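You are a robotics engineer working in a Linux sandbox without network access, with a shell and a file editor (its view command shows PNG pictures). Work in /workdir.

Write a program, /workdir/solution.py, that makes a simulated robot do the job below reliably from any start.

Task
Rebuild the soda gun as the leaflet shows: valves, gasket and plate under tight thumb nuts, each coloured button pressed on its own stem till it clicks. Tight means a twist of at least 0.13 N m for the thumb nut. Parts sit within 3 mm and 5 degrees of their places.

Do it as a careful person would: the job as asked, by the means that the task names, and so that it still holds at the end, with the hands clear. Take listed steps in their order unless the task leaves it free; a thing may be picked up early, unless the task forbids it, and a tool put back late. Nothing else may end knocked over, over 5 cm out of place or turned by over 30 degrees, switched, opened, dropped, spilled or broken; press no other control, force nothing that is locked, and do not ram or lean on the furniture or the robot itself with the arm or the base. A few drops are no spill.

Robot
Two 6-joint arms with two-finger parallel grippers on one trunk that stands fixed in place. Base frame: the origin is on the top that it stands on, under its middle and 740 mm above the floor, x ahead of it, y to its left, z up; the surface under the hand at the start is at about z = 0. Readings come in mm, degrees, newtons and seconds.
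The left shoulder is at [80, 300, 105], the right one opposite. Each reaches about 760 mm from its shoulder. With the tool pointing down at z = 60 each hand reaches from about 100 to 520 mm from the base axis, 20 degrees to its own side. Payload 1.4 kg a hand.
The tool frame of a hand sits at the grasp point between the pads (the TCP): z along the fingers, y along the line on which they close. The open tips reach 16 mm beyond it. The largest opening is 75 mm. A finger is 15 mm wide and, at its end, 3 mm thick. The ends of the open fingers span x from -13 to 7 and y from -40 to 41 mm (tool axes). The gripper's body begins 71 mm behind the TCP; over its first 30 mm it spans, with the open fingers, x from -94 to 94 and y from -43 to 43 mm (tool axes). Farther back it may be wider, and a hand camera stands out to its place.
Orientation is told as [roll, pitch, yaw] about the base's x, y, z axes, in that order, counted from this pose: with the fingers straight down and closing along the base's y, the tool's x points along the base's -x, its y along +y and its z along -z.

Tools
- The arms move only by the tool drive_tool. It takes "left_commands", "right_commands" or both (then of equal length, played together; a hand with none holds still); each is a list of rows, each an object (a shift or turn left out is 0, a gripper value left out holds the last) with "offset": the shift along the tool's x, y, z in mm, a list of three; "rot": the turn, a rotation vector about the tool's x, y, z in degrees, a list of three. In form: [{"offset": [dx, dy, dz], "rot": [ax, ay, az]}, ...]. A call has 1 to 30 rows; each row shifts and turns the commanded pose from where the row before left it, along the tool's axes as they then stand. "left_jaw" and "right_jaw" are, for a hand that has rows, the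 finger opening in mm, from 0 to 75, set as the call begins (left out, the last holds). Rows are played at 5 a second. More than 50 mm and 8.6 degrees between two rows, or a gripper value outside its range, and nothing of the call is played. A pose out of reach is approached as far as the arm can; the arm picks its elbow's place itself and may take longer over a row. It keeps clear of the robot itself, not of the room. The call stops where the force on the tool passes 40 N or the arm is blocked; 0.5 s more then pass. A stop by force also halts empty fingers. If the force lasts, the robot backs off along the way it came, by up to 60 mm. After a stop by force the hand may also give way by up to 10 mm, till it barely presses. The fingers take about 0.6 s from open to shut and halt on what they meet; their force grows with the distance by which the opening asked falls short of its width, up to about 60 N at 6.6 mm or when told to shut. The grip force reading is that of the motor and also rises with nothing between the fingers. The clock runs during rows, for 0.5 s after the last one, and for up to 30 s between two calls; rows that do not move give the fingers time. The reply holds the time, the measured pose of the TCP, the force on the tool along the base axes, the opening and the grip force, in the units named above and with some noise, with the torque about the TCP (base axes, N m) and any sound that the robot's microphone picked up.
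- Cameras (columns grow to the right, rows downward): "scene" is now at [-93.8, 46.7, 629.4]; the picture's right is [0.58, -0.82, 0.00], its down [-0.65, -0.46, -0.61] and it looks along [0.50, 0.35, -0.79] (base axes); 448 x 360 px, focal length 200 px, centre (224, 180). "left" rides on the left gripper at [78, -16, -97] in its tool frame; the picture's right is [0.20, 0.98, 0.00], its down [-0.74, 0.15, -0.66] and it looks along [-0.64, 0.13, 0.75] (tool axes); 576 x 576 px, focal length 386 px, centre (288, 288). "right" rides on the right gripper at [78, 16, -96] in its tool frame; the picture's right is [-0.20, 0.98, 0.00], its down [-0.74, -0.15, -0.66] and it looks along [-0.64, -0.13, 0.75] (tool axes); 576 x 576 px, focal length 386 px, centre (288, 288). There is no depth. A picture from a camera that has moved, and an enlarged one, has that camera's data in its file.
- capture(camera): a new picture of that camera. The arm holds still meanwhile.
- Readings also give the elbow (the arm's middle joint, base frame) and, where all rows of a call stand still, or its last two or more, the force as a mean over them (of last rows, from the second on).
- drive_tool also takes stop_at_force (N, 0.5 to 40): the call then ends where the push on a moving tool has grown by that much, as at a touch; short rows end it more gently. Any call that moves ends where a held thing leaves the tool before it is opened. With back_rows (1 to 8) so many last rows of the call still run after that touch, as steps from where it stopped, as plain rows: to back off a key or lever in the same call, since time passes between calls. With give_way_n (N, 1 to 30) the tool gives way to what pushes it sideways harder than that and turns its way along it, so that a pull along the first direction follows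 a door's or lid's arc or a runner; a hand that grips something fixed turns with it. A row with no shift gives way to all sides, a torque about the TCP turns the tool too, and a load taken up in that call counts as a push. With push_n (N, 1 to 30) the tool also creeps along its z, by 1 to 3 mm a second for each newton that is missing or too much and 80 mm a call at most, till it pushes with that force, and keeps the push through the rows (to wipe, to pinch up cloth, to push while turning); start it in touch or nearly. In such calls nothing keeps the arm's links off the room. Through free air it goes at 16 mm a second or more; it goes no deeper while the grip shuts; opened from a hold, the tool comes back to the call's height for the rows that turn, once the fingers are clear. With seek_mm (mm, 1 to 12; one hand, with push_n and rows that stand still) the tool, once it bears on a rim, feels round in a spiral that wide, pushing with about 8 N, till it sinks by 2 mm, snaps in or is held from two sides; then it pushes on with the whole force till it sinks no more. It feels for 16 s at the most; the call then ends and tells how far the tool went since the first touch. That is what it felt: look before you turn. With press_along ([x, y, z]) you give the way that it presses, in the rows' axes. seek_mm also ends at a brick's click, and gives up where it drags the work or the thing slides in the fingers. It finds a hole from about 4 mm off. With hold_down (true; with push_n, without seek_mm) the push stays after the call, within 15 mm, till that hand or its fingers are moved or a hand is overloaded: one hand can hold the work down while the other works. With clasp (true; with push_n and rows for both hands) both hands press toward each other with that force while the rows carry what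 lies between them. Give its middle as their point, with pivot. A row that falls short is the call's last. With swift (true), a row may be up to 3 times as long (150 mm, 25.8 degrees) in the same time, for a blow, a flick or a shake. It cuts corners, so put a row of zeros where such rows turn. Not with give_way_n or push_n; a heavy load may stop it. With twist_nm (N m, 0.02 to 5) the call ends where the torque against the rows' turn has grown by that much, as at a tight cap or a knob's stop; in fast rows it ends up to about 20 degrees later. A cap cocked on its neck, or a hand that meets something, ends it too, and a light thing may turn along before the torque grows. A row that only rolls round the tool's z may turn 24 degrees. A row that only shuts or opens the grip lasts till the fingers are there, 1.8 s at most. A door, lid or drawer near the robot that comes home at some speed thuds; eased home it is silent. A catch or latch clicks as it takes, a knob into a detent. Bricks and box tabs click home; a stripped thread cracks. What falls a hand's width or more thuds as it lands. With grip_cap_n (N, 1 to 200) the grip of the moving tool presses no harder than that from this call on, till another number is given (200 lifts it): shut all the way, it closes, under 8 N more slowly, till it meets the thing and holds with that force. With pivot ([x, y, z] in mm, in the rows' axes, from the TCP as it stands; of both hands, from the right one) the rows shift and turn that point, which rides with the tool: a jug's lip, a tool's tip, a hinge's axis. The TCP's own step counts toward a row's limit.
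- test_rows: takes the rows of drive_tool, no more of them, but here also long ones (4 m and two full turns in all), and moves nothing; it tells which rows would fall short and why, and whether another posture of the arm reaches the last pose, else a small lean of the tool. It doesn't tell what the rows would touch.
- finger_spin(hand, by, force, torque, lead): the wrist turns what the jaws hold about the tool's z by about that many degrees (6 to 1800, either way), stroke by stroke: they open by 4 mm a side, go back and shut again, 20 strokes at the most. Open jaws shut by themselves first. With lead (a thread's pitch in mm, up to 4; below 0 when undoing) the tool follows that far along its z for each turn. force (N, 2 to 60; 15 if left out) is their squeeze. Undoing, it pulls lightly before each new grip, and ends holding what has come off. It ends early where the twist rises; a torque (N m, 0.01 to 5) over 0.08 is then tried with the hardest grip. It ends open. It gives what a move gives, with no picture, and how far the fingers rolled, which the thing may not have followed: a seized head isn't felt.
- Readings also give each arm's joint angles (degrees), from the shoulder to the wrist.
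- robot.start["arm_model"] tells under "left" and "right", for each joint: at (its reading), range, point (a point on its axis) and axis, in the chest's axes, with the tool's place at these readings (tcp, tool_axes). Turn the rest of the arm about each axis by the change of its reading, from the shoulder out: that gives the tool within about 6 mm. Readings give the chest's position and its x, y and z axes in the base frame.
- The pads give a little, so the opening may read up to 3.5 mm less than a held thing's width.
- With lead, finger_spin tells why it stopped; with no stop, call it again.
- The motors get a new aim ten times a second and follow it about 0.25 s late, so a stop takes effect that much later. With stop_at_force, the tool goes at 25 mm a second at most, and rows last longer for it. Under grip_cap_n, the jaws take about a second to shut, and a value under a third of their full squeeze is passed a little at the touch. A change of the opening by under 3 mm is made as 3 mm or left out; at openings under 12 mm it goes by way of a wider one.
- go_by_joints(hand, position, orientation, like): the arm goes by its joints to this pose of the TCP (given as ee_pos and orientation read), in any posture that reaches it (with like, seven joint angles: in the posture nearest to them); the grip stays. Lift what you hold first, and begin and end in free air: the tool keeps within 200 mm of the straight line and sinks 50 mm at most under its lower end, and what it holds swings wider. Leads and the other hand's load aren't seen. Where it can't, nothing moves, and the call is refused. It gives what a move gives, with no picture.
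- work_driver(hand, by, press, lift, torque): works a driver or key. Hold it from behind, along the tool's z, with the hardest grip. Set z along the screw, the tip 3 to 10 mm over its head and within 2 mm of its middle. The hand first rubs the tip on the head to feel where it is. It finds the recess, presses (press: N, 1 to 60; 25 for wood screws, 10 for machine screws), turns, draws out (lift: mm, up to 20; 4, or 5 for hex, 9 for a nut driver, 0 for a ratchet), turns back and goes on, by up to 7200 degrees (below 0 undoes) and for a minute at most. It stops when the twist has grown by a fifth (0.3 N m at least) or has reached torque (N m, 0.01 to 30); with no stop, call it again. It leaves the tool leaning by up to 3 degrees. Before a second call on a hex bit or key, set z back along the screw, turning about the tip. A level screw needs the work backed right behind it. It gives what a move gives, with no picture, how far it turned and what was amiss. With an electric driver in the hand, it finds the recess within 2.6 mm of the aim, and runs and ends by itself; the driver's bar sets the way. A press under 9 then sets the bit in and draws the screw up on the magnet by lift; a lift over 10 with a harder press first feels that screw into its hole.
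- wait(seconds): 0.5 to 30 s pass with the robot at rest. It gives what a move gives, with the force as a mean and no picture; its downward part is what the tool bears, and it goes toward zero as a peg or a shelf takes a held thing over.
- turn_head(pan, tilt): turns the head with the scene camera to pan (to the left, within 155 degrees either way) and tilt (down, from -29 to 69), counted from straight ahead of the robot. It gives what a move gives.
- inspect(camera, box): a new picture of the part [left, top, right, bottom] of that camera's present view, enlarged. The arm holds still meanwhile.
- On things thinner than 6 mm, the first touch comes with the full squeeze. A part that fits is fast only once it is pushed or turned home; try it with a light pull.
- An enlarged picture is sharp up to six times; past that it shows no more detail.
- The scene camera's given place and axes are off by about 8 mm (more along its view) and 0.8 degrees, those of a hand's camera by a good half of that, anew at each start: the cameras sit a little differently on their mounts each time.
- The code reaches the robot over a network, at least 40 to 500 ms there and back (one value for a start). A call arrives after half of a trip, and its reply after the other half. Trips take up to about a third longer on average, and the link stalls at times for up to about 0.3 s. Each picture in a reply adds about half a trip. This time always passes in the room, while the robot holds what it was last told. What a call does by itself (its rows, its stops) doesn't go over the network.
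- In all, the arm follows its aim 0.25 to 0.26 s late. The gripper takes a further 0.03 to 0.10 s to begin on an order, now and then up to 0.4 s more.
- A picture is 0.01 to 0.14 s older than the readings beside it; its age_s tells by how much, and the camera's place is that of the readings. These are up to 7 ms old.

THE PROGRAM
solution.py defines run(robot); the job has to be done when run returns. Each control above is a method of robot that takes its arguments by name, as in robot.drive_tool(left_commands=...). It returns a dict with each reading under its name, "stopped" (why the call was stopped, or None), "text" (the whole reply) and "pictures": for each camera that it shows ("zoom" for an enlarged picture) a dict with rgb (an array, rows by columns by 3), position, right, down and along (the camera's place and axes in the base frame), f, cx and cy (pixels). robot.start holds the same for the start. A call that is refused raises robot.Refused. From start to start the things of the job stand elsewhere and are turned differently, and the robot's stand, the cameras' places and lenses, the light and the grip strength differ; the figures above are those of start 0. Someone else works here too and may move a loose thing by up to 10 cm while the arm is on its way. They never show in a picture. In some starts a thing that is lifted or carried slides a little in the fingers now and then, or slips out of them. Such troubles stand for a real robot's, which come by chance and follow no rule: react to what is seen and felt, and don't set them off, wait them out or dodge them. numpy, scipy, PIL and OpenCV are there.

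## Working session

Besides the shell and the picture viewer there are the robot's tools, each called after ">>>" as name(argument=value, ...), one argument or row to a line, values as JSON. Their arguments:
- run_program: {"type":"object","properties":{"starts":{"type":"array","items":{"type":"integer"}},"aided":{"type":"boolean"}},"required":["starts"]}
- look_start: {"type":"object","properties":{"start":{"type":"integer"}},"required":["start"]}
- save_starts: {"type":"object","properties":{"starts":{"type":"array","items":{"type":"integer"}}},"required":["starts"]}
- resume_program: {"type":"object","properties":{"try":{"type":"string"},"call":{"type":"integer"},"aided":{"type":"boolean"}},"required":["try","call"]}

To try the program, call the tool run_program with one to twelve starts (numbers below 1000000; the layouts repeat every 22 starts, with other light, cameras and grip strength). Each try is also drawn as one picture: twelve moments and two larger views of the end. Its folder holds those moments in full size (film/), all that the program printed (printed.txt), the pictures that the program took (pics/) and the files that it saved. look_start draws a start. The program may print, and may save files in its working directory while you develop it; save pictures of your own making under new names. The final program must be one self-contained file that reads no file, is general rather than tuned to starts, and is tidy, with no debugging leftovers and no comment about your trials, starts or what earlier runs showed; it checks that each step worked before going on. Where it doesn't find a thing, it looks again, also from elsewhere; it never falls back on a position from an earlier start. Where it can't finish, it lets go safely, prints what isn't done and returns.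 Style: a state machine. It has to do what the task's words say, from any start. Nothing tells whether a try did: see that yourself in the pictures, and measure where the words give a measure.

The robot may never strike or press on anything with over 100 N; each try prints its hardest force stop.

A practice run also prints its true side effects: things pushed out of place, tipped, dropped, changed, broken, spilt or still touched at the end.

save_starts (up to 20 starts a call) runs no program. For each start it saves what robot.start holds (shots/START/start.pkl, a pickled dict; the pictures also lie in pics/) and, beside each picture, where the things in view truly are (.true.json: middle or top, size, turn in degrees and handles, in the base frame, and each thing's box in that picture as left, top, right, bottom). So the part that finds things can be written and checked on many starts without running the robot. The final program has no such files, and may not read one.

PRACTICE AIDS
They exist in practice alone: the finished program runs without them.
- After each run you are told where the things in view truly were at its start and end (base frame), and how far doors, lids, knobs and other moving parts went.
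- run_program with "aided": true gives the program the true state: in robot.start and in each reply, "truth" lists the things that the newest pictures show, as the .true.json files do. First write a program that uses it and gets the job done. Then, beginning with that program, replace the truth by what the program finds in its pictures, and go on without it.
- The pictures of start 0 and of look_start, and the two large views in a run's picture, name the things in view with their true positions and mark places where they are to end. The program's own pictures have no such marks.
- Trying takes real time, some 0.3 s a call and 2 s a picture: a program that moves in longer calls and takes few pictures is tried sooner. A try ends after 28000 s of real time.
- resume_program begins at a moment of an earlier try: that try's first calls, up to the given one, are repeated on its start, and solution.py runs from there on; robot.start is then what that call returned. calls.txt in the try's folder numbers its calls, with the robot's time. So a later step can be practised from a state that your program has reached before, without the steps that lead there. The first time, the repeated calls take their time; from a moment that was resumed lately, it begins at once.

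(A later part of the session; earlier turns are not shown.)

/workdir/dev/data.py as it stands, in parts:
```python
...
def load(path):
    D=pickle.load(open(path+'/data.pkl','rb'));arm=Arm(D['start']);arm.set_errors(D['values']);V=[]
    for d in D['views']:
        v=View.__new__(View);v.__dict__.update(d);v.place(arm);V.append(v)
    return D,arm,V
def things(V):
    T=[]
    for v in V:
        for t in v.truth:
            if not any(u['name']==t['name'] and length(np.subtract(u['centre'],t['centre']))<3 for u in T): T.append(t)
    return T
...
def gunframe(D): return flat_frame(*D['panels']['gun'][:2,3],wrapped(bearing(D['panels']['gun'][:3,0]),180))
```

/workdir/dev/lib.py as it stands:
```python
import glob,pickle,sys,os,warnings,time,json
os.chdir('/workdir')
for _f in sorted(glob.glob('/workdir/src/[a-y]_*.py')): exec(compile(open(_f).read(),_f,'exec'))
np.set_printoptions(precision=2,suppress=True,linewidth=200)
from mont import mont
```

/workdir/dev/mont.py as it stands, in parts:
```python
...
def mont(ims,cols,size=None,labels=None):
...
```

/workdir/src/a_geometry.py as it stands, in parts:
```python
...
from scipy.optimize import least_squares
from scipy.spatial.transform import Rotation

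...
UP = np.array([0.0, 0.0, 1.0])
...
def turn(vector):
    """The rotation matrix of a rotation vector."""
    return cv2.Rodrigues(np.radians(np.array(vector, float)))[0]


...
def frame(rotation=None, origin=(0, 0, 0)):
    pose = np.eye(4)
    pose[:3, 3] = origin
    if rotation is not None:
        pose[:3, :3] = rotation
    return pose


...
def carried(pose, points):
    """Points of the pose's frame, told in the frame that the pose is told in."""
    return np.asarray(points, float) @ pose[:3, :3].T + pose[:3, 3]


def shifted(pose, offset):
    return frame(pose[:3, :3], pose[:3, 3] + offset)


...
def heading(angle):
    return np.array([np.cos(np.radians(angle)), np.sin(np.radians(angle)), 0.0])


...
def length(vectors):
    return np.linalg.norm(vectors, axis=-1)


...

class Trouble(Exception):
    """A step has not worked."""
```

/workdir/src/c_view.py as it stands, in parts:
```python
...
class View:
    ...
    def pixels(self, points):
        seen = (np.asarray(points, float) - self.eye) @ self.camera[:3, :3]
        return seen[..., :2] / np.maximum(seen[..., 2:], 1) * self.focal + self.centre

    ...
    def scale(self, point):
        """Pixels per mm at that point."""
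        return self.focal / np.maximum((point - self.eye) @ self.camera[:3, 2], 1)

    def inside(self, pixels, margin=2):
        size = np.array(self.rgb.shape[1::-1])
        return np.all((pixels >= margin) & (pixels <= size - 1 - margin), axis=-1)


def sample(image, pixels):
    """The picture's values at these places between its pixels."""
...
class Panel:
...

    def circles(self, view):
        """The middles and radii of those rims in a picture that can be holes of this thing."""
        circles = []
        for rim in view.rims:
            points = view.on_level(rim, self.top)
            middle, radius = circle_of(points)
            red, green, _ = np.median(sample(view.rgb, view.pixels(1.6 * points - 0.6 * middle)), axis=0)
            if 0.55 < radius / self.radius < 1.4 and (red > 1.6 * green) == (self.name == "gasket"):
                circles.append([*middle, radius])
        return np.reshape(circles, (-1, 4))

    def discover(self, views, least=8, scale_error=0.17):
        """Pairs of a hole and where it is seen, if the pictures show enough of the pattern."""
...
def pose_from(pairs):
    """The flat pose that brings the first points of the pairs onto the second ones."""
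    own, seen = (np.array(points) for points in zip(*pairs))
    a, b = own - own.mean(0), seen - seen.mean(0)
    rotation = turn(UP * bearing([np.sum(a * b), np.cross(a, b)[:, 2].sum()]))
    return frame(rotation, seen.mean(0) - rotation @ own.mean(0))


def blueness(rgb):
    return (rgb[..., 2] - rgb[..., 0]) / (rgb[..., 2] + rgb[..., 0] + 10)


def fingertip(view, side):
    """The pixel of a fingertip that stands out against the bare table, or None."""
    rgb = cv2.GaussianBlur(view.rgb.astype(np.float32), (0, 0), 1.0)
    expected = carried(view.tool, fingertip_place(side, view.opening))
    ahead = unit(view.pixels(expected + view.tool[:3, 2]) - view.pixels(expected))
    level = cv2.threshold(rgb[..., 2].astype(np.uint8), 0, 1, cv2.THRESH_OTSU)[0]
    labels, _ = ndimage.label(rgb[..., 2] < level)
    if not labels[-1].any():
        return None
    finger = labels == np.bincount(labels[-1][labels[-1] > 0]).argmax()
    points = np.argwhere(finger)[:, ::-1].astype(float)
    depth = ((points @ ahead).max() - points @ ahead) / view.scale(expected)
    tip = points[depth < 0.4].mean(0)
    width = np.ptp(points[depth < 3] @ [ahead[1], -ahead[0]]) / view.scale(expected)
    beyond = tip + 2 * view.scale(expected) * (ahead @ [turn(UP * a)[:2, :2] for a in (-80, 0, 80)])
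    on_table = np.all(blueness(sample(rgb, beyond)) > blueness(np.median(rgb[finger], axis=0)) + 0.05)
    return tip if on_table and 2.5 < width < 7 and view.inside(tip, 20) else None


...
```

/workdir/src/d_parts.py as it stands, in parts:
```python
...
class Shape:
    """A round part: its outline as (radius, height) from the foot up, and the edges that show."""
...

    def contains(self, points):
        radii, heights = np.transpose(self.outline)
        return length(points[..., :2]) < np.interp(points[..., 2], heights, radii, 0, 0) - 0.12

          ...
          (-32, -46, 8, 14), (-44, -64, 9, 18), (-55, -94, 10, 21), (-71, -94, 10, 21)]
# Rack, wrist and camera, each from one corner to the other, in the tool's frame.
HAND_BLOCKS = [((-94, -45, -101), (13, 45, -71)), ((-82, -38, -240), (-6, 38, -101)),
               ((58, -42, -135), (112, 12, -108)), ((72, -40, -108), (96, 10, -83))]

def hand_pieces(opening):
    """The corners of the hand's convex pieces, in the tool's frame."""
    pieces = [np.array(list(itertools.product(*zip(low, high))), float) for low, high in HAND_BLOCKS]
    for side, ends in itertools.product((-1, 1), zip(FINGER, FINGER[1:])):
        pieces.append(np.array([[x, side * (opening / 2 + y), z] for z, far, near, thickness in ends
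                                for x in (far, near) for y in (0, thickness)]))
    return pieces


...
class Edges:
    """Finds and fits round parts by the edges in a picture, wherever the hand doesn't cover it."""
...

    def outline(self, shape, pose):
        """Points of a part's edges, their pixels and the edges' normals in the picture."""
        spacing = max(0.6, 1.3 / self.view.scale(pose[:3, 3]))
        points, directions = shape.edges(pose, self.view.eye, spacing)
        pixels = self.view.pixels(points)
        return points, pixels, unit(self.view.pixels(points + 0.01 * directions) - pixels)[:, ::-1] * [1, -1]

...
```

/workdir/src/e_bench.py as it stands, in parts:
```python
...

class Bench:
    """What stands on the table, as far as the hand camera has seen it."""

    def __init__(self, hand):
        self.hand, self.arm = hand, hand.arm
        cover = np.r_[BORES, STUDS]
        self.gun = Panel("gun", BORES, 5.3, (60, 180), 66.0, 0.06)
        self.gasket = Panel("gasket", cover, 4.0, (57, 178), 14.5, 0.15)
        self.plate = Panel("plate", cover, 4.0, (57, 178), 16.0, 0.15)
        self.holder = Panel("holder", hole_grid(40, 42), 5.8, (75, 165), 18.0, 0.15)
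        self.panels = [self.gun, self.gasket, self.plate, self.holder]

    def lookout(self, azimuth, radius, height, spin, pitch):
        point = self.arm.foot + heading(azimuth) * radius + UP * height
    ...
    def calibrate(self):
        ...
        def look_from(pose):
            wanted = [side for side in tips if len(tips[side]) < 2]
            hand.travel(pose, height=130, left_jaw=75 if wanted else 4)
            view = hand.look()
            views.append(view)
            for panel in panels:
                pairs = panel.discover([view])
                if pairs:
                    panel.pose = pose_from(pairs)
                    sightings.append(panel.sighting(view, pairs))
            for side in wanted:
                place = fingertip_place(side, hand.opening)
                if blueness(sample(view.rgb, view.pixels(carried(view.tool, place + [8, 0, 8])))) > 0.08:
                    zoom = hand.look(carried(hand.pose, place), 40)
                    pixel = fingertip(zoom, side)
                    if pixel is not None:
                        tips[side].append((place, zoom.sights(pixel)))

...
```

View /workdir/out/a.png

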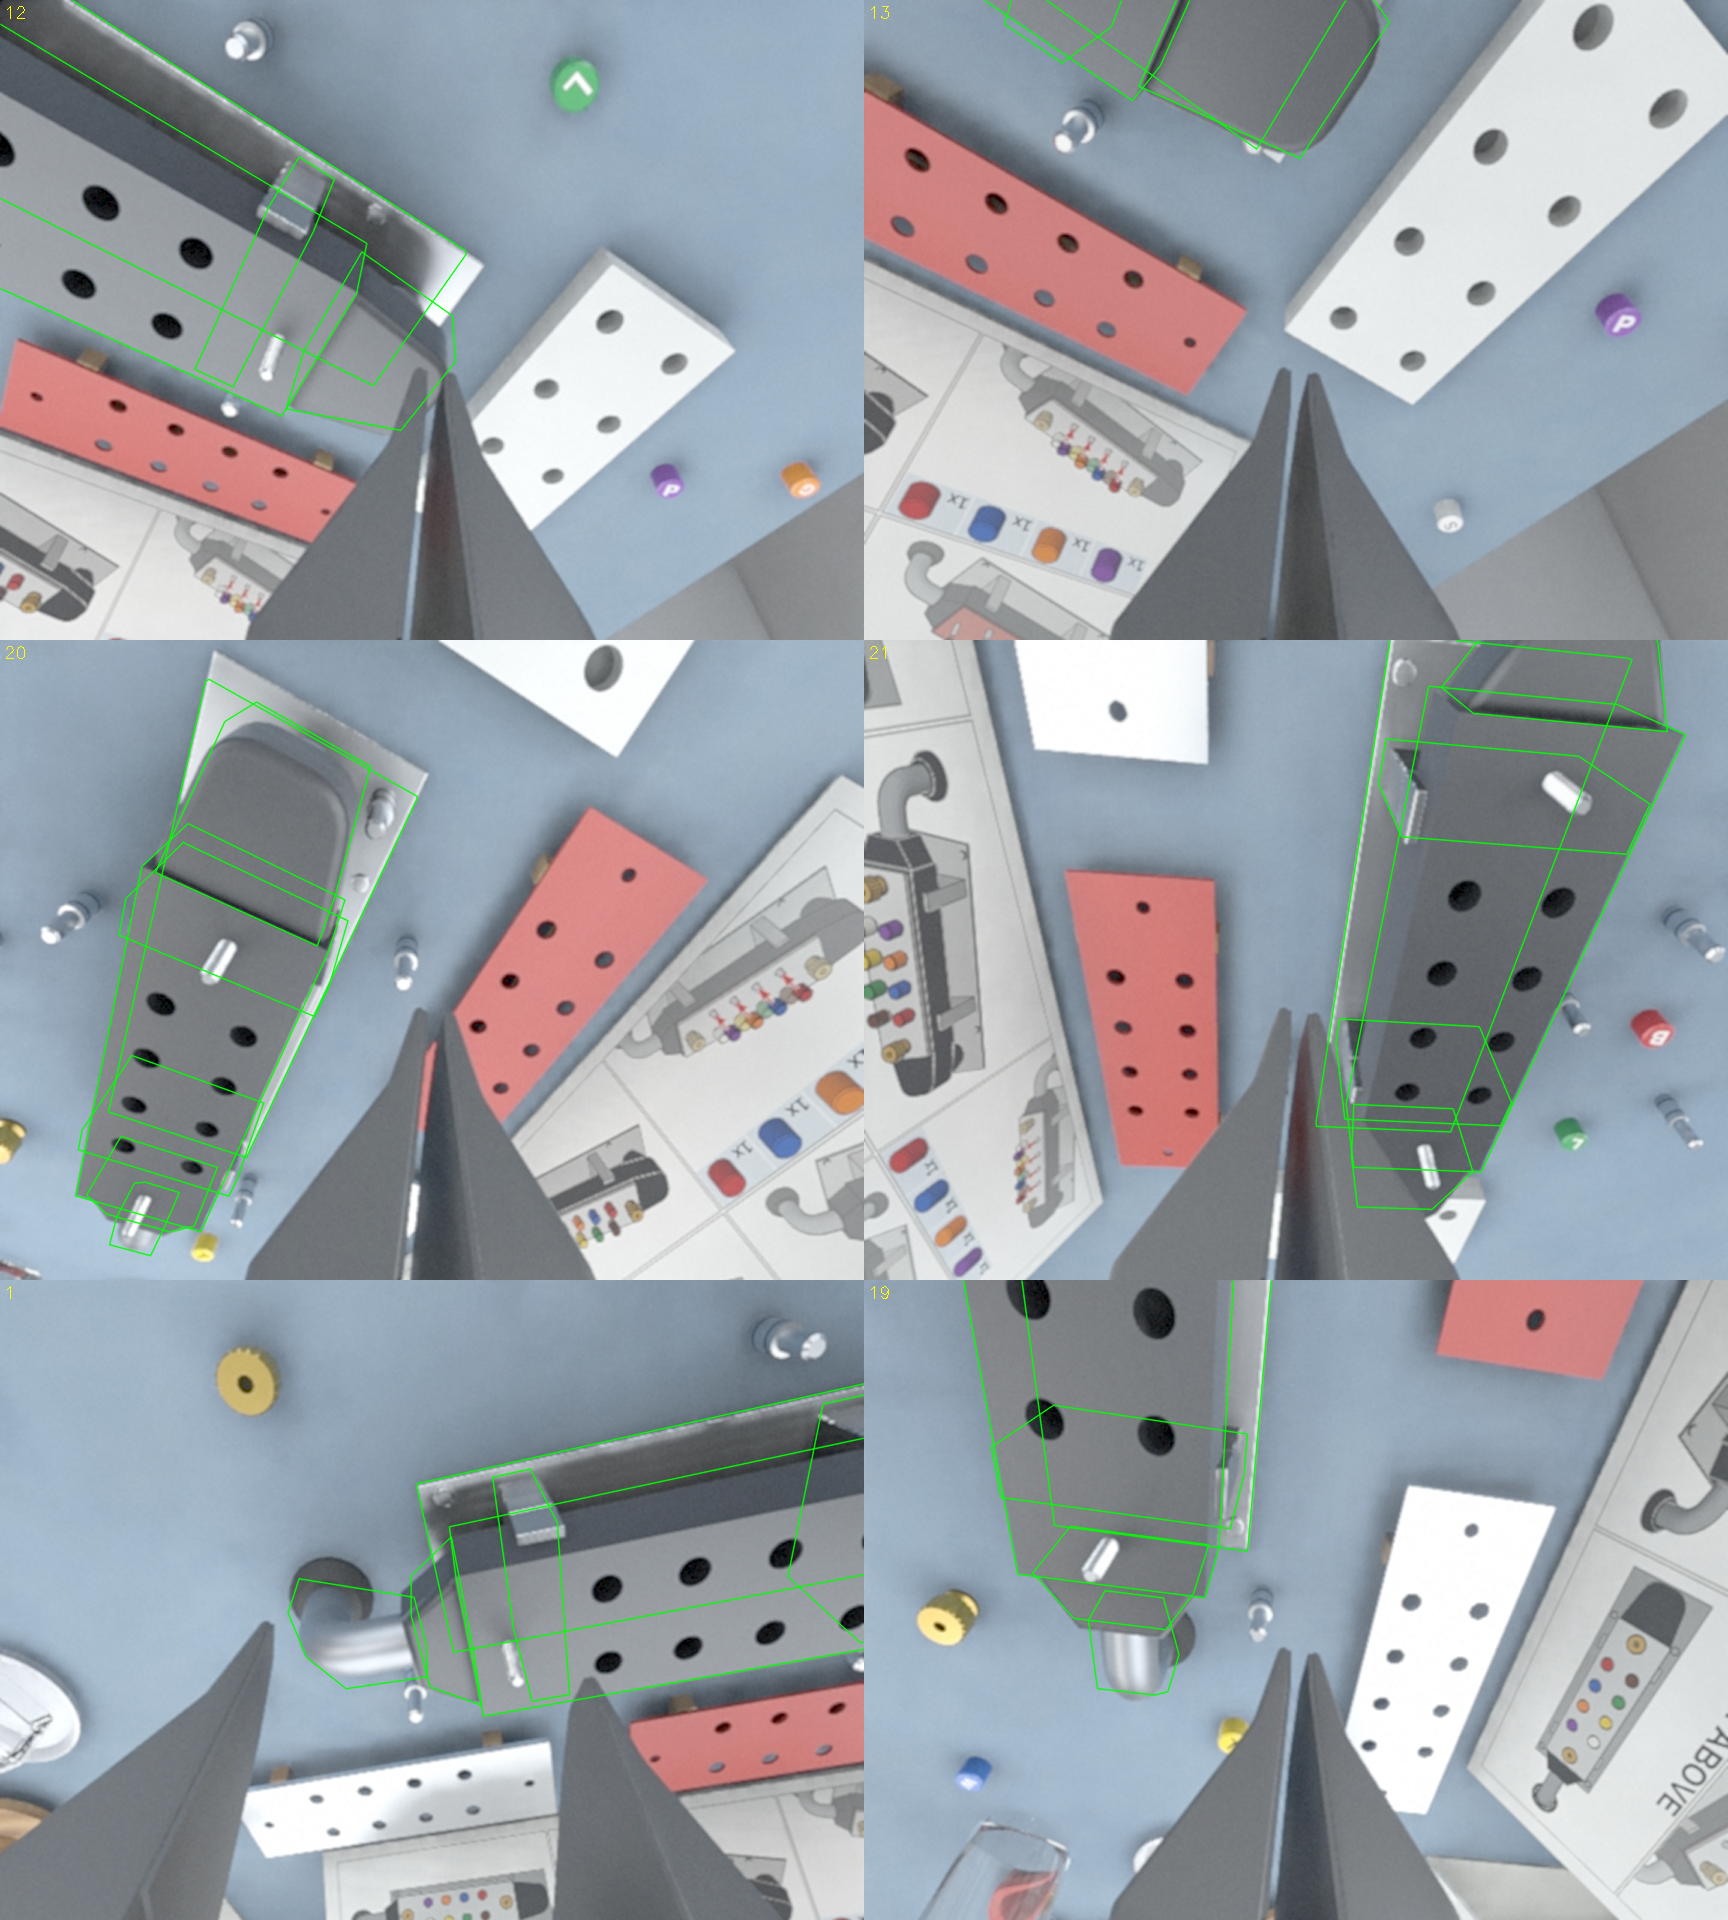

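```bash
cd /workdir; export OMP_NUM_THREADS=1; cat > dev/t5.py <<'E'
from data import *
D,arm,V=load('runs/012_start9');G=gunframe(D);V=[v for v in V if v.focal<800]
def loft(*secs): return np.array([[s*w,y,z] for y,w,lo,hi in secs for s in(-1,1) for z in(lo,hi)],float)
B=eval(sys.argv[1]);c=carried(G,eval(sys.argv[2]))
ims=[];lab=[]
for k,v in enumerate(V):
    p=v.pixels(c)
    if not v.inside(p,30) or v.scale(c)<1.7 or not Edges(v).free[int(p[1]),int(p[0])]: continue
    K=4.6/v.scale(c);M=np.array([[K,0,230-K*p[0]],[0,K,230-K*p[1]]]);im=cv2.warpAffine((255*(v.rgb[:,:,::-1]/255.)**.55).astype(np.uint8),M,(460,460),flags=cv2.INTER_CUBIC)
    for b in B:
        px=v.pixels(carried(G,b))*K+M[:,2]
        cv2.polylines(im,[cv2.convexHull((px*16).astype(np.int32))],True,(0,255,0),1,cv2.LINE_AA,4)
        for u in px[1::2]: cv2.circle(im,tuple(u.astype(int).tolist()),2,(0,0,255),-1)
    ims.append(im);lab.append(k)
cv2.imwrite('out/a.png',mont(ims[:8],4,None,lab))
E
python3 dev/t5.py "[loft((90,28,20,64),(125,23,20,58),(136,15,20,54))]" "[0,115,45]"
```

```text
(no output)
```

View /workdir/out/a.png

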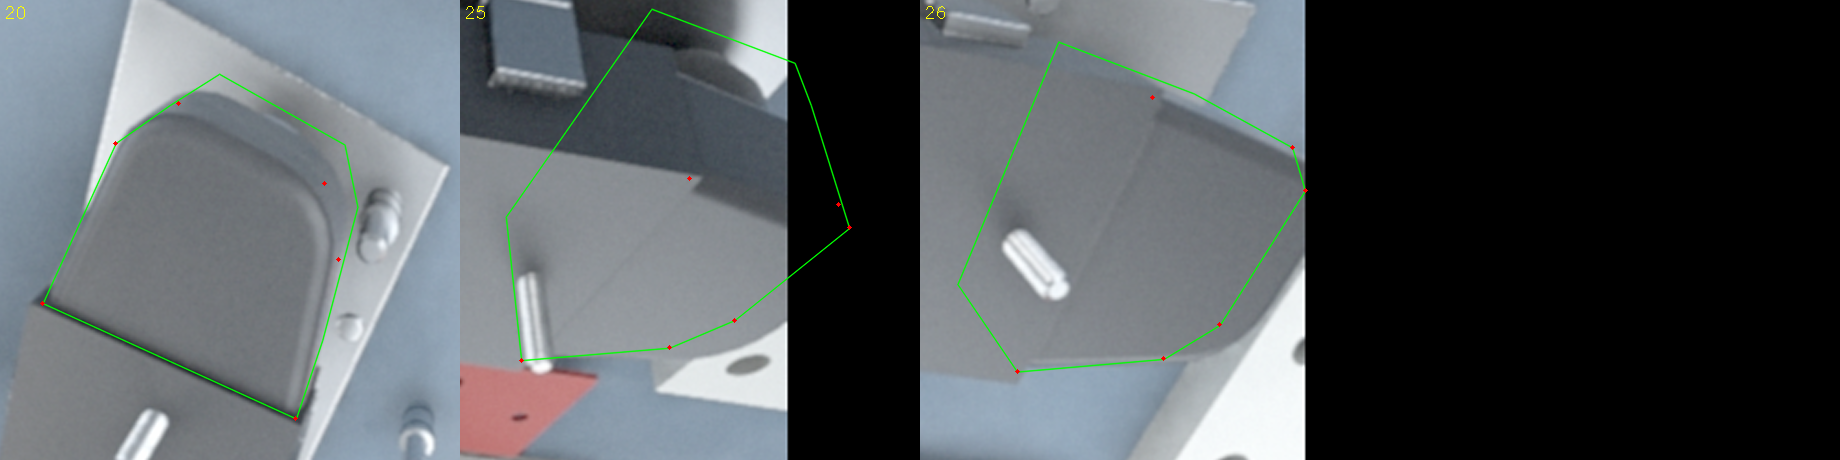

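```bash
cd /workdir; export OMP_NUM_THREADS=1; sed -i 's/or v.scale(c)<1.7 or/or v.scale(c)<1.3 or/; s/v.inside(p,30)/v.inside(p,5)/' dev/t5.py; python3 dev/t5.py "[loft((90,28,25,64),(124,22,35,64),(133,13,38,64))]" "[0,115,55]"
```

```text
(no output)
```

View /workdir/out/a.png

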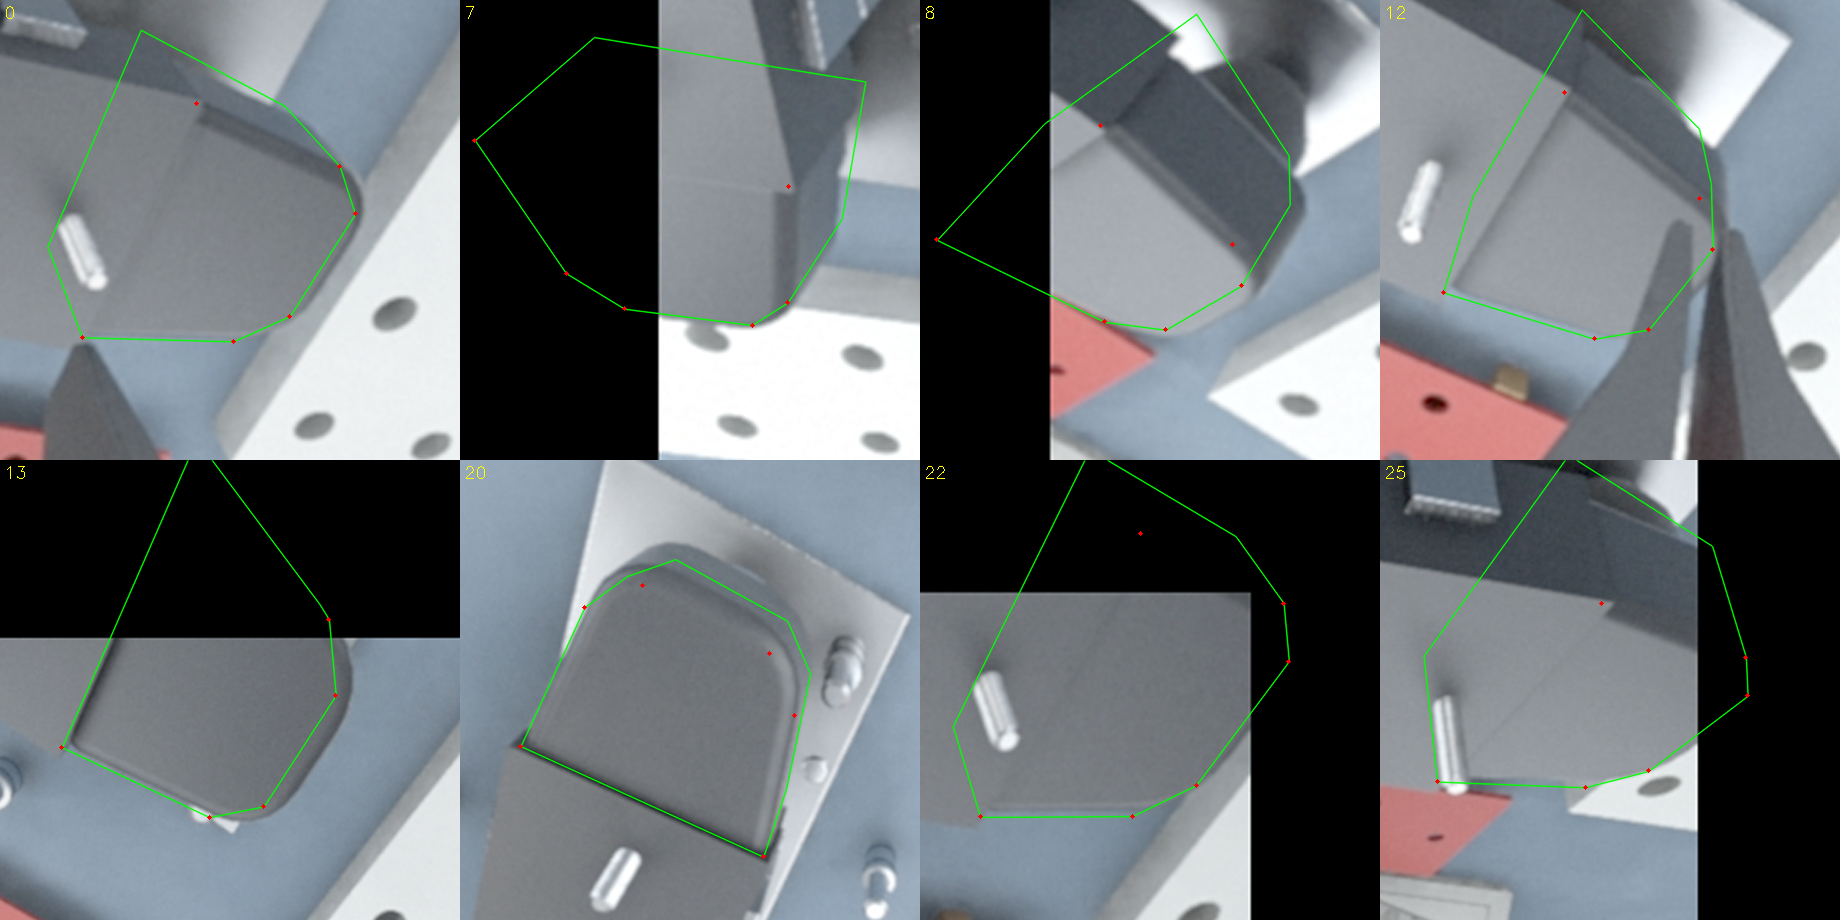

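```bash
cd /workdir; export OMP_NUM_THREADS=1; cat > dev/t6.py <<'E'
from data import *
rows=[]
for p in sorted(glob.glob('runs/01[23]_*'))+['runs/009_start%d'%k for k in(0,1,4,5,8)]:
    D,arm,V=load(p);T=things(V);G=gunframe(D);gx=310 if p[-2:] in('17','19') else 360;V=[v for v in V if v.focal<800]
    tabs=[]
    for v in V:
        rgb=cv2.blur(v.rgb.astype(np.float32),(3,3));m=(blueness(rgb)>.12)&Edges(v).free
        tabs.append(np.median(rgb[m],axis=0) if m.sum()>5000 else [np.nan]*3)
    tabs=np.array(tabs);ch=np.log(tabs[:,:2]/tabs[:,2:])
    print(p,np.nanmedian(tabs,0),np.nanmin(tabs[:,2]),np.nanmax(tabs[:,2]),np.nanmedian(ch,0),np.nanstd(ch,0),[round(float(x)) for x in np.nanmedian([np.median(sample(v.rgb,v.pixels(carried(D['panels']['plate'],[[0,y,0] for y in range(-60,60,10)]))),0) for v in V[16:19]],0)])
E
python3 dev/t6.py
```

```text
runs/012_start10 [ 91.44 116.89 149.22] 34.333332 180.77777 [-0.48 -0.25] [0.02 0.01] [254, 254, 254]
runs/012_start11 [ 81.    99.22 122.78] 46.77778 148.33333 [-0.41 -0.21] [0.01 0.01] [218, 223, 224]
runs/012_start12 [ 76.78  97.44 122.22] 27.777779 147.33333 [-0.44 -0.21] [0.02 0.01] [241, 251, 254]
runs/012_start13 [ 88.11 115.22 144.78] 52.666668 171.44444 [-0.5  -0.23] [0.04 0.02] [223, 231, 238]
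runs/012_start14 [ 89.44 105.78 132.56] 30.222221 150.11111 [-0.38 -0.22] [0.01 0.01] [244, 241, 244]
runs/012_start15 [ 79.11 100.   126.78] 34.666668 142.66667 [-0.47 -0.24] [0.01 0.01] [230, 241, 253]
runs/012_start16 [101.56 116.78 132.06] 91.33333587646484 149.55555725097656 [-0.26 -0.13] [0.01 0.  ] [255, 241, 231]
runs/012_start2 [ 85.56 108.89 136.33] 71.333336 157.77777 [-0.46 -0.23] [0.01 0.01] [234, 242, 247]
runs/012_start3 [103.44 125.44 152.78] 34.333332 179.88889 [-0.38 -0.2 ] [0.01 0.01] [252, 253, 255]
runs/012_start6 [ 96.11 115.56 139.78] 46.333332 161.11111 [-0.37 -0.18] [0.01 0.01] [221, 221, 221]
runs/012_start7 [ 94.89 118.   150.11] 44.444443 182.22223 [-0.46 -0.24] [0.01 0.01] [233, 240, 244]
runs/012_start9 [ 97.11 120.11 143.44] 33.11111 169.22223 [-0.39 -0.18] [0.01 0.01] [238, 244, 246]
runs/013_start17 [ 76.89  95.11 111.67] 57.22222 132.44444 [-0.37 -0.16] [0.02 0.01] [213, 220, 223]
runs/013_start18 [ 97.56 119.11 140.89] 29.777779 168.05556 [-0.37 -0.17] [0.01 0.01] [253, 254, 254]
runs/013_start19 [ 81.78 100.44 125.22] 33.444443 145.44444 [-0.42 -0.21] [0.01 0.01] [254, 255, 255]
runs/009_start0 [ 91.   110.67 132.56] 75.888885 157.33333 [-0.36 -0.17] [0.01 0.01] [233, 233, 233]
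runs/009_start1 [ 71.89  91.89 117.44] 28.666666 137.22223 [-0.49 -0.25] [0.01 0.01] [206, 213, 214]
runs/009_start4 [ 91.33 108.56 130.67] 84.44444 156.66667 [-0.36 -0.19] [0.01 0.01] [254, 253, 250]
runs/009_start5 [ 80.89 101.56 122.78] 28.666666 155.33333 [-0.43 -0.2 ] [0.01 0.01] [207, 223, 237]
runs/009_start8 [ 88.89 112.78 143.89] 38.0 169.22223 [-0.48 -0.25] [0.02 0.01] [217, 223, 232]
```

```bash
cd /workdir; export OMP_NUM_THREADS=1; python3 - <<'E'
p='src/a_geometry.py';s=open(p).read()
s=s.replace("from scipy.spatial.transform","from scipy.spatial import ConvexHull\nfrom scipy.spatial.transform")
s=s.replace('''class Trouble(Exception):''','''def box(*spans):
    """The corners of a box with these spans along x, y and z."""
    return np.array(list(itertools.product(*spans)), float)


def loft(*sections):
    """The corners of a body with these cross sections: y, half the width, bottom and top."""
    return np.concatenate([box((-half, half), [y], (low, high)) for y, half, low, high in sections])


class Solid:
    """A convex obstacle."""

    def __init__(self, corners):
        self.corners = corners
        self.planes = np.unique(ConvexHull(corners).equations.round(5), axis=0)
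        self.low, self.high = corners.min(axis=0), corners.max(axis=0)

    def distance(self, points):
        return (points @ self.planes[:, :3].T + self.planes[:, 3]).max(axis=-1)


def clearance(solids, points, margins=0.0, enough=12.0):
    """The least room that the points have beyond their margins, as far as it matters."""
    margins = np.broadcast_to(margins, len(points))
    low, high = (points - margins[:, None]).T, (points + margins[:, None]).T
    lowest, highest, least = low.min(axis=1), high.max(axis=1), enough
    for solid in solids:
        if np.all(lowest < solid.high + enough) and np.all(highest > solid.low - enough):
            near = low[2] < solid.high[2] + enough
            least = min(least, (solid.distance(points[near]) - margins[near]).min())
    return least


def in_sight(solids, eye, point):
    return clearance(solids, np.linspace(point, eye, 100), enough=1.0) > 0


class Trouble(Exception):''')
open(p,'w').write(s)

p='src/d_parts.py';s=open(p).read()
s=s.replace('''    def contains(self, points):''','''    def above(self, level):
        """The shape as it shows when it stands that deep in a hole."""
        return Shape(self.name, self.outline, [c for c in self.circles if c[1] > level - 0.5],
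                     [(r, max(low, level), high) for r, low, high in self.sides if high > level])

    def corners(self):
        return np.array([1.03 * radius * heading(angle) + UP * height
                         for radius, height in self.outline for angle in range(0, 360, 30)])

    def resting(self, middle, level, tilt, yaw=0.0):
        """The pose in which it stands (tilt 0), lies (90) or stands upside down (180) there."""
        rotation = turn(UP * yaw) @ turn([0, tilt, 0])
        height = self.radius if tilt == 90 else self.height / 2
        return frame(rotation, np.r_[middle[:2], level + height] - rotation[:, 2] * self.height / 2)

    def contains(self, points):''')
s=s.replace('''HAND_BLOCKS = [((-94, -45, -101), (13, 45, -71)), ((-82, -38, -240), (-6, 38, -101)),
               ((58, -42, -135), (112, 12, -108)), ((72, -40, -108), (96, 10, -83))]''','''HAND_BLOCKS = [box((-94, 13), (-45, 45), (-101, -71)), box((-82, -6), (-38, 38), (-240, -101)),
               box((58, 112), (-42, 12), (-135, -108)), box((72, 96), (-40, 10), (-108, -83))]''')
s=s.replace("# Rack, wrist and camera, each from one corner to the other, in the tool's frame.","# Rack, wrist and camera, in the tool's frame.")
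s=s.replace("    pieces = [np.array(list(itertools.product(*zip(low, high))), float) for low, high in HAND_BLOCKS]\n","    pieces = list(HAND_BLOCKS)\n")
s=s.replace('''    def outline(self, shape, pose):''','''    def busyness(self):
        """How much each pixel's surroundings show edges of more than one direction."""
        strength = length(self.field)
        strong = self.field * (strength ** 2)[..., None]
        width = 6 * self.view.focal / 386
        return (cv2.GaussianBlur(strength ** 3, (0, 0), width)
                - length(cv2.GaussianBlur(strong, (0, 0), width)))

    def outline(self, shape, pose):''')
open(p,'w').write(s)
E
cat > dev/t7.py <<'E'
from data import *
D,arm,V=load('runs/012_start10');V=[v for v in V if v.focal<800]
ims=[]
for k in (5,7,9,13,15,19):
    v=V[k];E=Edges(v);b=E.busyness()
    ims+=[v.rgb[:400,:,::-1],cv2.applyColorMap(np.clip(b*600,0,255).astype(np.uint8),cv2.COLORMAP_JET)[:400]]
cv2.imwrite('out/a.png',mont(ims,4,450))
E
python3 dev/t7.py && echo ok
```

```text
ok
```

View /workdir/out/a.png

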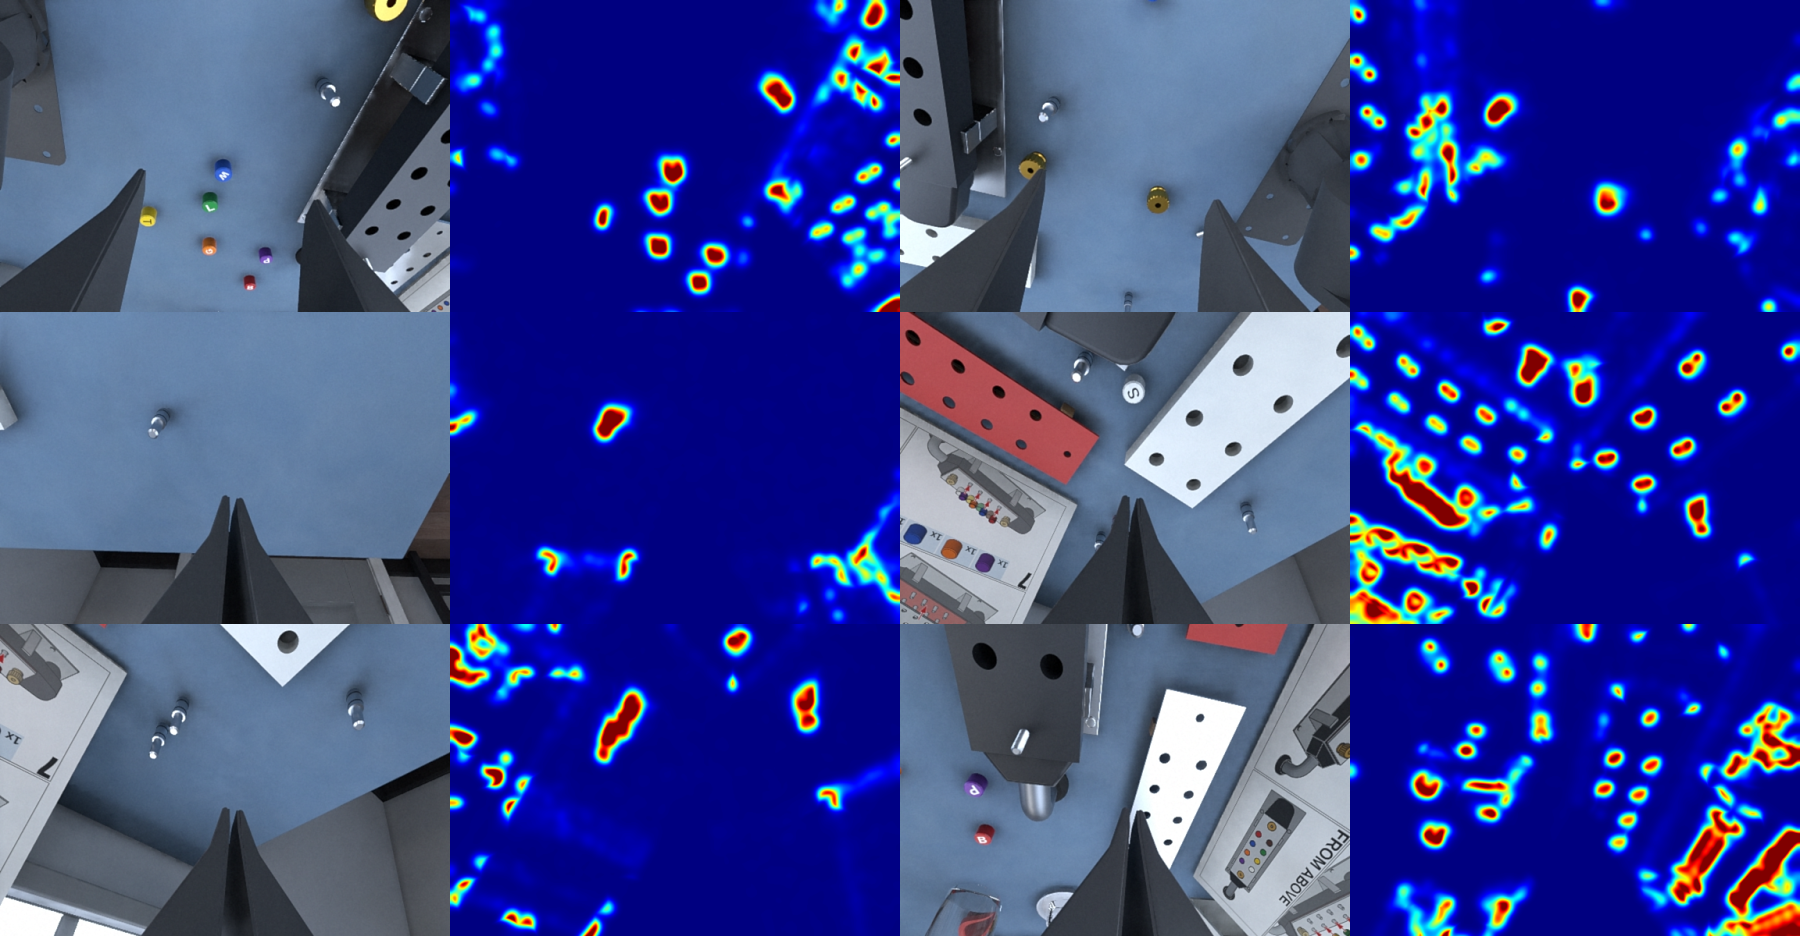

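```bash
cd /workdir; export OMP_NUM_THREADS=1; python3 - <<'E'
p='src/c_view.py';s=open(p).read()
s=s.replace('''def blueness(rgb):
    return (rgb[..., 2] - rgb[..., 0]) / (rgb[..., 2] + rgb[..., 0] + 10)
''','''def tint(rgb):
    """A colour without its brightness: the logarithms of red and of green over blue."""
    return np.log((rgb[..., :2] + 3.0) / (rgb[..., 2:] + 3.0))


def bluer(colour, other):
    return np.all(tint(colour)[..., 0] < tint(other)[..., 0] - 0.11)
''')
s=s.replace('''    on_table = np.all(blueness(sample(rgb, beyond)) > blueness(np.median(rgb[finger], axis=0)) + 0.05)
''','''    on_table = bluer(sample(rgb, beyond), np.median(rgb[finger], axis=0))
''')
s=s.replace('''    def circles(self, view):
        """The middles and radii of those''','''    def solid(self):
        wide, long = np.divide(self.size, 2)
        return Solid(carried(self.pose, box((-wide, wide), (-long, long), (-self.top, 0))))

    def circles(self, view):
        """The middles and radii of those''')
open(p,'w').write(s)
p='src/e_bench.py';s=open(p).read()
s=s.replace('''                if blueness(sample(view.rgb, view.pixels(carried(view.tool, place + [8, 0, 8])))) > 0.08:
''','''                points = carried(view.tool, place + [[8, 0, 8], [-8, 0, -12]])
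                if bluer(*sample(cv2.blur(view.rgb, (5, 5)), view.pixels(points))):
''')
s=s.replace('''

class Bench:''','''
# The gun in its cradle, from the table under the middle of its bores. Its head points along y.
CRADLE = loft((-100, 40, 0, 3), (140, 40, 0, 3))
GUN_BODY = loft((-92, 30, 25, 66), (92, 30, 25, 66))
GUN_HEAD = loft((92, 27, 25, 64), (126, 21.5, 35, 64), (136, 13, 38, 64))
GUN_FITTINGS = [loft((-92, 27, 25, 64), (-108, 17, 30, 60)),
                loft((-108, 11, 38, 60), (-145, 11, 0, 58), (-160, 11, 0, 40)),
                loft((-167, 8, 0, 6), (-157, 18, 0, 6), (-141, 18, 0, 6), (-131, 8, 0, 6)),
                box((-35, 35), (54, 71), (0, 55)), box((-35, 35), (-71, -54), (0, 55)),
                box((-2.5, 2.5), (73.5, 78.5), (66, 86)), box((-2.5, 2.5), (-78.5, -73.5), (66, 86))]
# The room that is left to the things of the neighbouring workplace, in the same frame.
NEIGHBOURS = [box((-135, -45), (-700, -288), (0, 88)), box((-45, 62), (-700, -288), (0, 45)),
              box((-45, 400), (-700, -338), (0, 60))]
ARM_BASE = [box((-100, 36), (-100, 100), (0, 10)), box((-45, 45), (-45, 45), (0, 130))]


class Bench:''')
s=s.replace('''        self.panels = [self.gun, self.gasket, self.plate, self.holder]
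''','''        self.panels = [self.gun, self.gasket, self.plate, self.holder]
        self.parts, self.fixtures, self.ledges, self.table_tint = [], [], [], None
''')
s+='''
    def at_gun(self, points):
        """Points that are told from the table under the gun's middle."""
        return carried(shifted(self.gun.pose, -UP * self.gun.top), points)

    def bare(self, view, points):
        """For points of the table: whether the picture shows the bare table there."""
        colours = sample(cv2.blur(view.rgb, (3, 3)), view.pixels(points))
        like_table = length(tint(colours) - self.table_tint) < 0.11
        return like_table & (colours[..., 2] > 30) & view.inside(view.pixels(points))

    def furnish(self, views):
        """Sets up the obstacles that stay where they are."""
        tints = np.concatenate([tint(view.rgb[:300:8, ::8]).reshape(-1, 2) for view in views])
        self.table_tint = np.median(tints[tints[:, 0] < np.percentile(tints[:, 0], 40)], axis=0)
        self.ledges = [Solid(self.at_gun(corners)) for corners in (CRADLE, GUN_BODY, GUN_HEAD)]
        self.fixtures = [Solid(self.at_gun(corners)) for corners in GUN_FITTINGS + NEIGHBOURS]
        self.fixtures += [Solid(self.arm.foot + corners) for corners in ARM_BASE]
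        self.fixtures.append(self.leaflet(views))

    def leaflet(self, views):
        """The leaning leaflet behind the gun: it stands where no picture shows the bare table."""
        ahead, aside = np.arange(140, 230, 2.0), np.arange(-60, 360, 4.0)
        points = self.at_gun(box(ahead, aside, [0]))
        bare = np.any([self.bare(view, points) & (view.scale(points) > 1.1) for view in views], axis=0)
        bare = ndimage.binary_opening(bare.reshape(len(ahead), -1), np.ones((2, 2)))
        end = aside[np.argmax(np.cumsum(0.25 - bare[ahead > 190].mean(axis=0)))] + 6
        rows = bare[:, (aside < end - 15) & (aside > end - 300)].mean(axis=1)
        foot = ahead[np.argmax(np.cumsum(rows - 0.12))] - 4
        self.dbg = foot, end, bare
        return Solid(self.at_gun(np.r_[box((foot, foot + 200), (-750, end), [0]),
                                       box([foot + 193], (-750, end), [265])]))
'''
open(p,'w').write(s)
E
cat >> dev/data.py <<'E'
RUNS=sorted(glob.glob('runs/01[23]_*'))+['runs/009_start%d'%k for k in(0,1,4,5,8)]
def bench(p):
    D,arm,V=load(p);T=things(V);V=[v for v in V if v.focal<800]
    class H: pass
    H.arm=arm;b=Bench(H)
    for q in b.panels: q.pose=D['panels'][q.name]
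    b.gun.pose=shifted(gunframe(D),UP*66);b.gx=310 if p[-2:] in('17','19') else 360
    if '009' in p: b.holder.pose=pose_from(b.holder.discover(V,5,0.04))
    for t in T: t['at']=b.at_gun(np.subtract(t['centre'],[b.gx,280,0]))
    b.furnish(V)
    return b,V,T
E
cat > dev/t7.py <<'E'
from data import *
ims=[]
for p in RUNS:
    b,V,T=bench(p);L=[t for t in T if t['name']=='soda gun leaflet'][0]
    print(p,b.table_tint,b.dbg[:2],L['centre'][0]-96.5-b.gx,L['centre'][1]+210-280,L['yaw']);ims.append(np.dstack([b.dbg[2][::-1,::-1]*200+30]*3).astype(np.uint8))
cv2.imwrite('out/a.png',mont(ims,5,300))
E
python3 dev/t7.py && echo ok
```

```text
runs/012_start10 [-0.48 -0.24] (np.float64(162.0), np.float64(174.0)) 164.5 170.0 -91.0
runs/012_start11 [-0.41 -0.21] (np.float64(170.0), np.float64(214.0)) 172.5 210.0 -90.0
runs/012_start12 [-0.45 -0.22] (np.float64(172.0), np.float64(214.0)) 174.5 204.0 -90.0
runs/012_start13 [-0.49 -0.23] (np.float64(158.0), np.float64(306.0)) 159.5 294.0 -90.0
runs/012_start14 [-0.38 -0.22] (np.float64(170.0), np.float64(218.0)) 172.5 210.0 -90.0
runs/012_start15 [-0.48 -0.25] (np.float64(170.0), np.float64(218.0)) 172.5 210.0 -90.0
runs/012_start16 [-0.26 -0.12] (np.float64(170.0), np.float64(218.0)) 172.5 210.0 -90.0
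runs/012_start2 [-0.46 -0.22] (np.float64(170.0), np.float64(218.0)) 172.5 210.0 -90.0
runs/012_start3 [-0.38 -0.2 ] (np.float64(166.0), np.float64(226.0)) 168.5 213.0 -88.0
runs/012_start6 [-0.36 -0.18] (np.float64(174.0), np.float64(194.0)) 176.5 190.0 -90.0
runs/012_start7 [-0.46 -0.23] (np.float64(174.0), np.float64(286.0)) 170.5 272.0 -91.0
runs/012_start9 [-0.39 -0.18] (np.float64(170.0), np.float64(222.0)) 172.5 210.0 -90.0
runs/013_start17 [-0.37 -0.17] (np.float64(170.0), np.float64(214.0)) 172.5 210.0 -90.0
runs/013_start18 [-0.37 -0.17] (np.float64(168.0), np.float64(214.0)) 167.5 205.0 -92.0
runs/013_start19 [-0.42 -0.21] (np.float64(170.0), np.float64(202.0)) 172.5 199.0 -89.0
runs/009_start0 [-0.36 -0.17] (np.float64(172.0), np.float64(210.0)) 175.5 204.0 -90.0
runs/009_start1 [-0.49 -0.24] (np.float64(164.0), np.float64(218.0)) 167.5 211.0 -89.0
runs/009_start4 [-0.36 -0.18] (np.float64(170.0), np.float64(218.0)) 172.5 210.0 -90.0
runs/009_start5 [-0.43 -0.2 ] (np.float64(164.0), np.float64(246.0)) 166.5 237.0 -90.0
runs/009_start8 [-0.48 -0.24] (np.float64(170.0), np.float64(218.0)) 170.5 210.0 -91.0
ok
```

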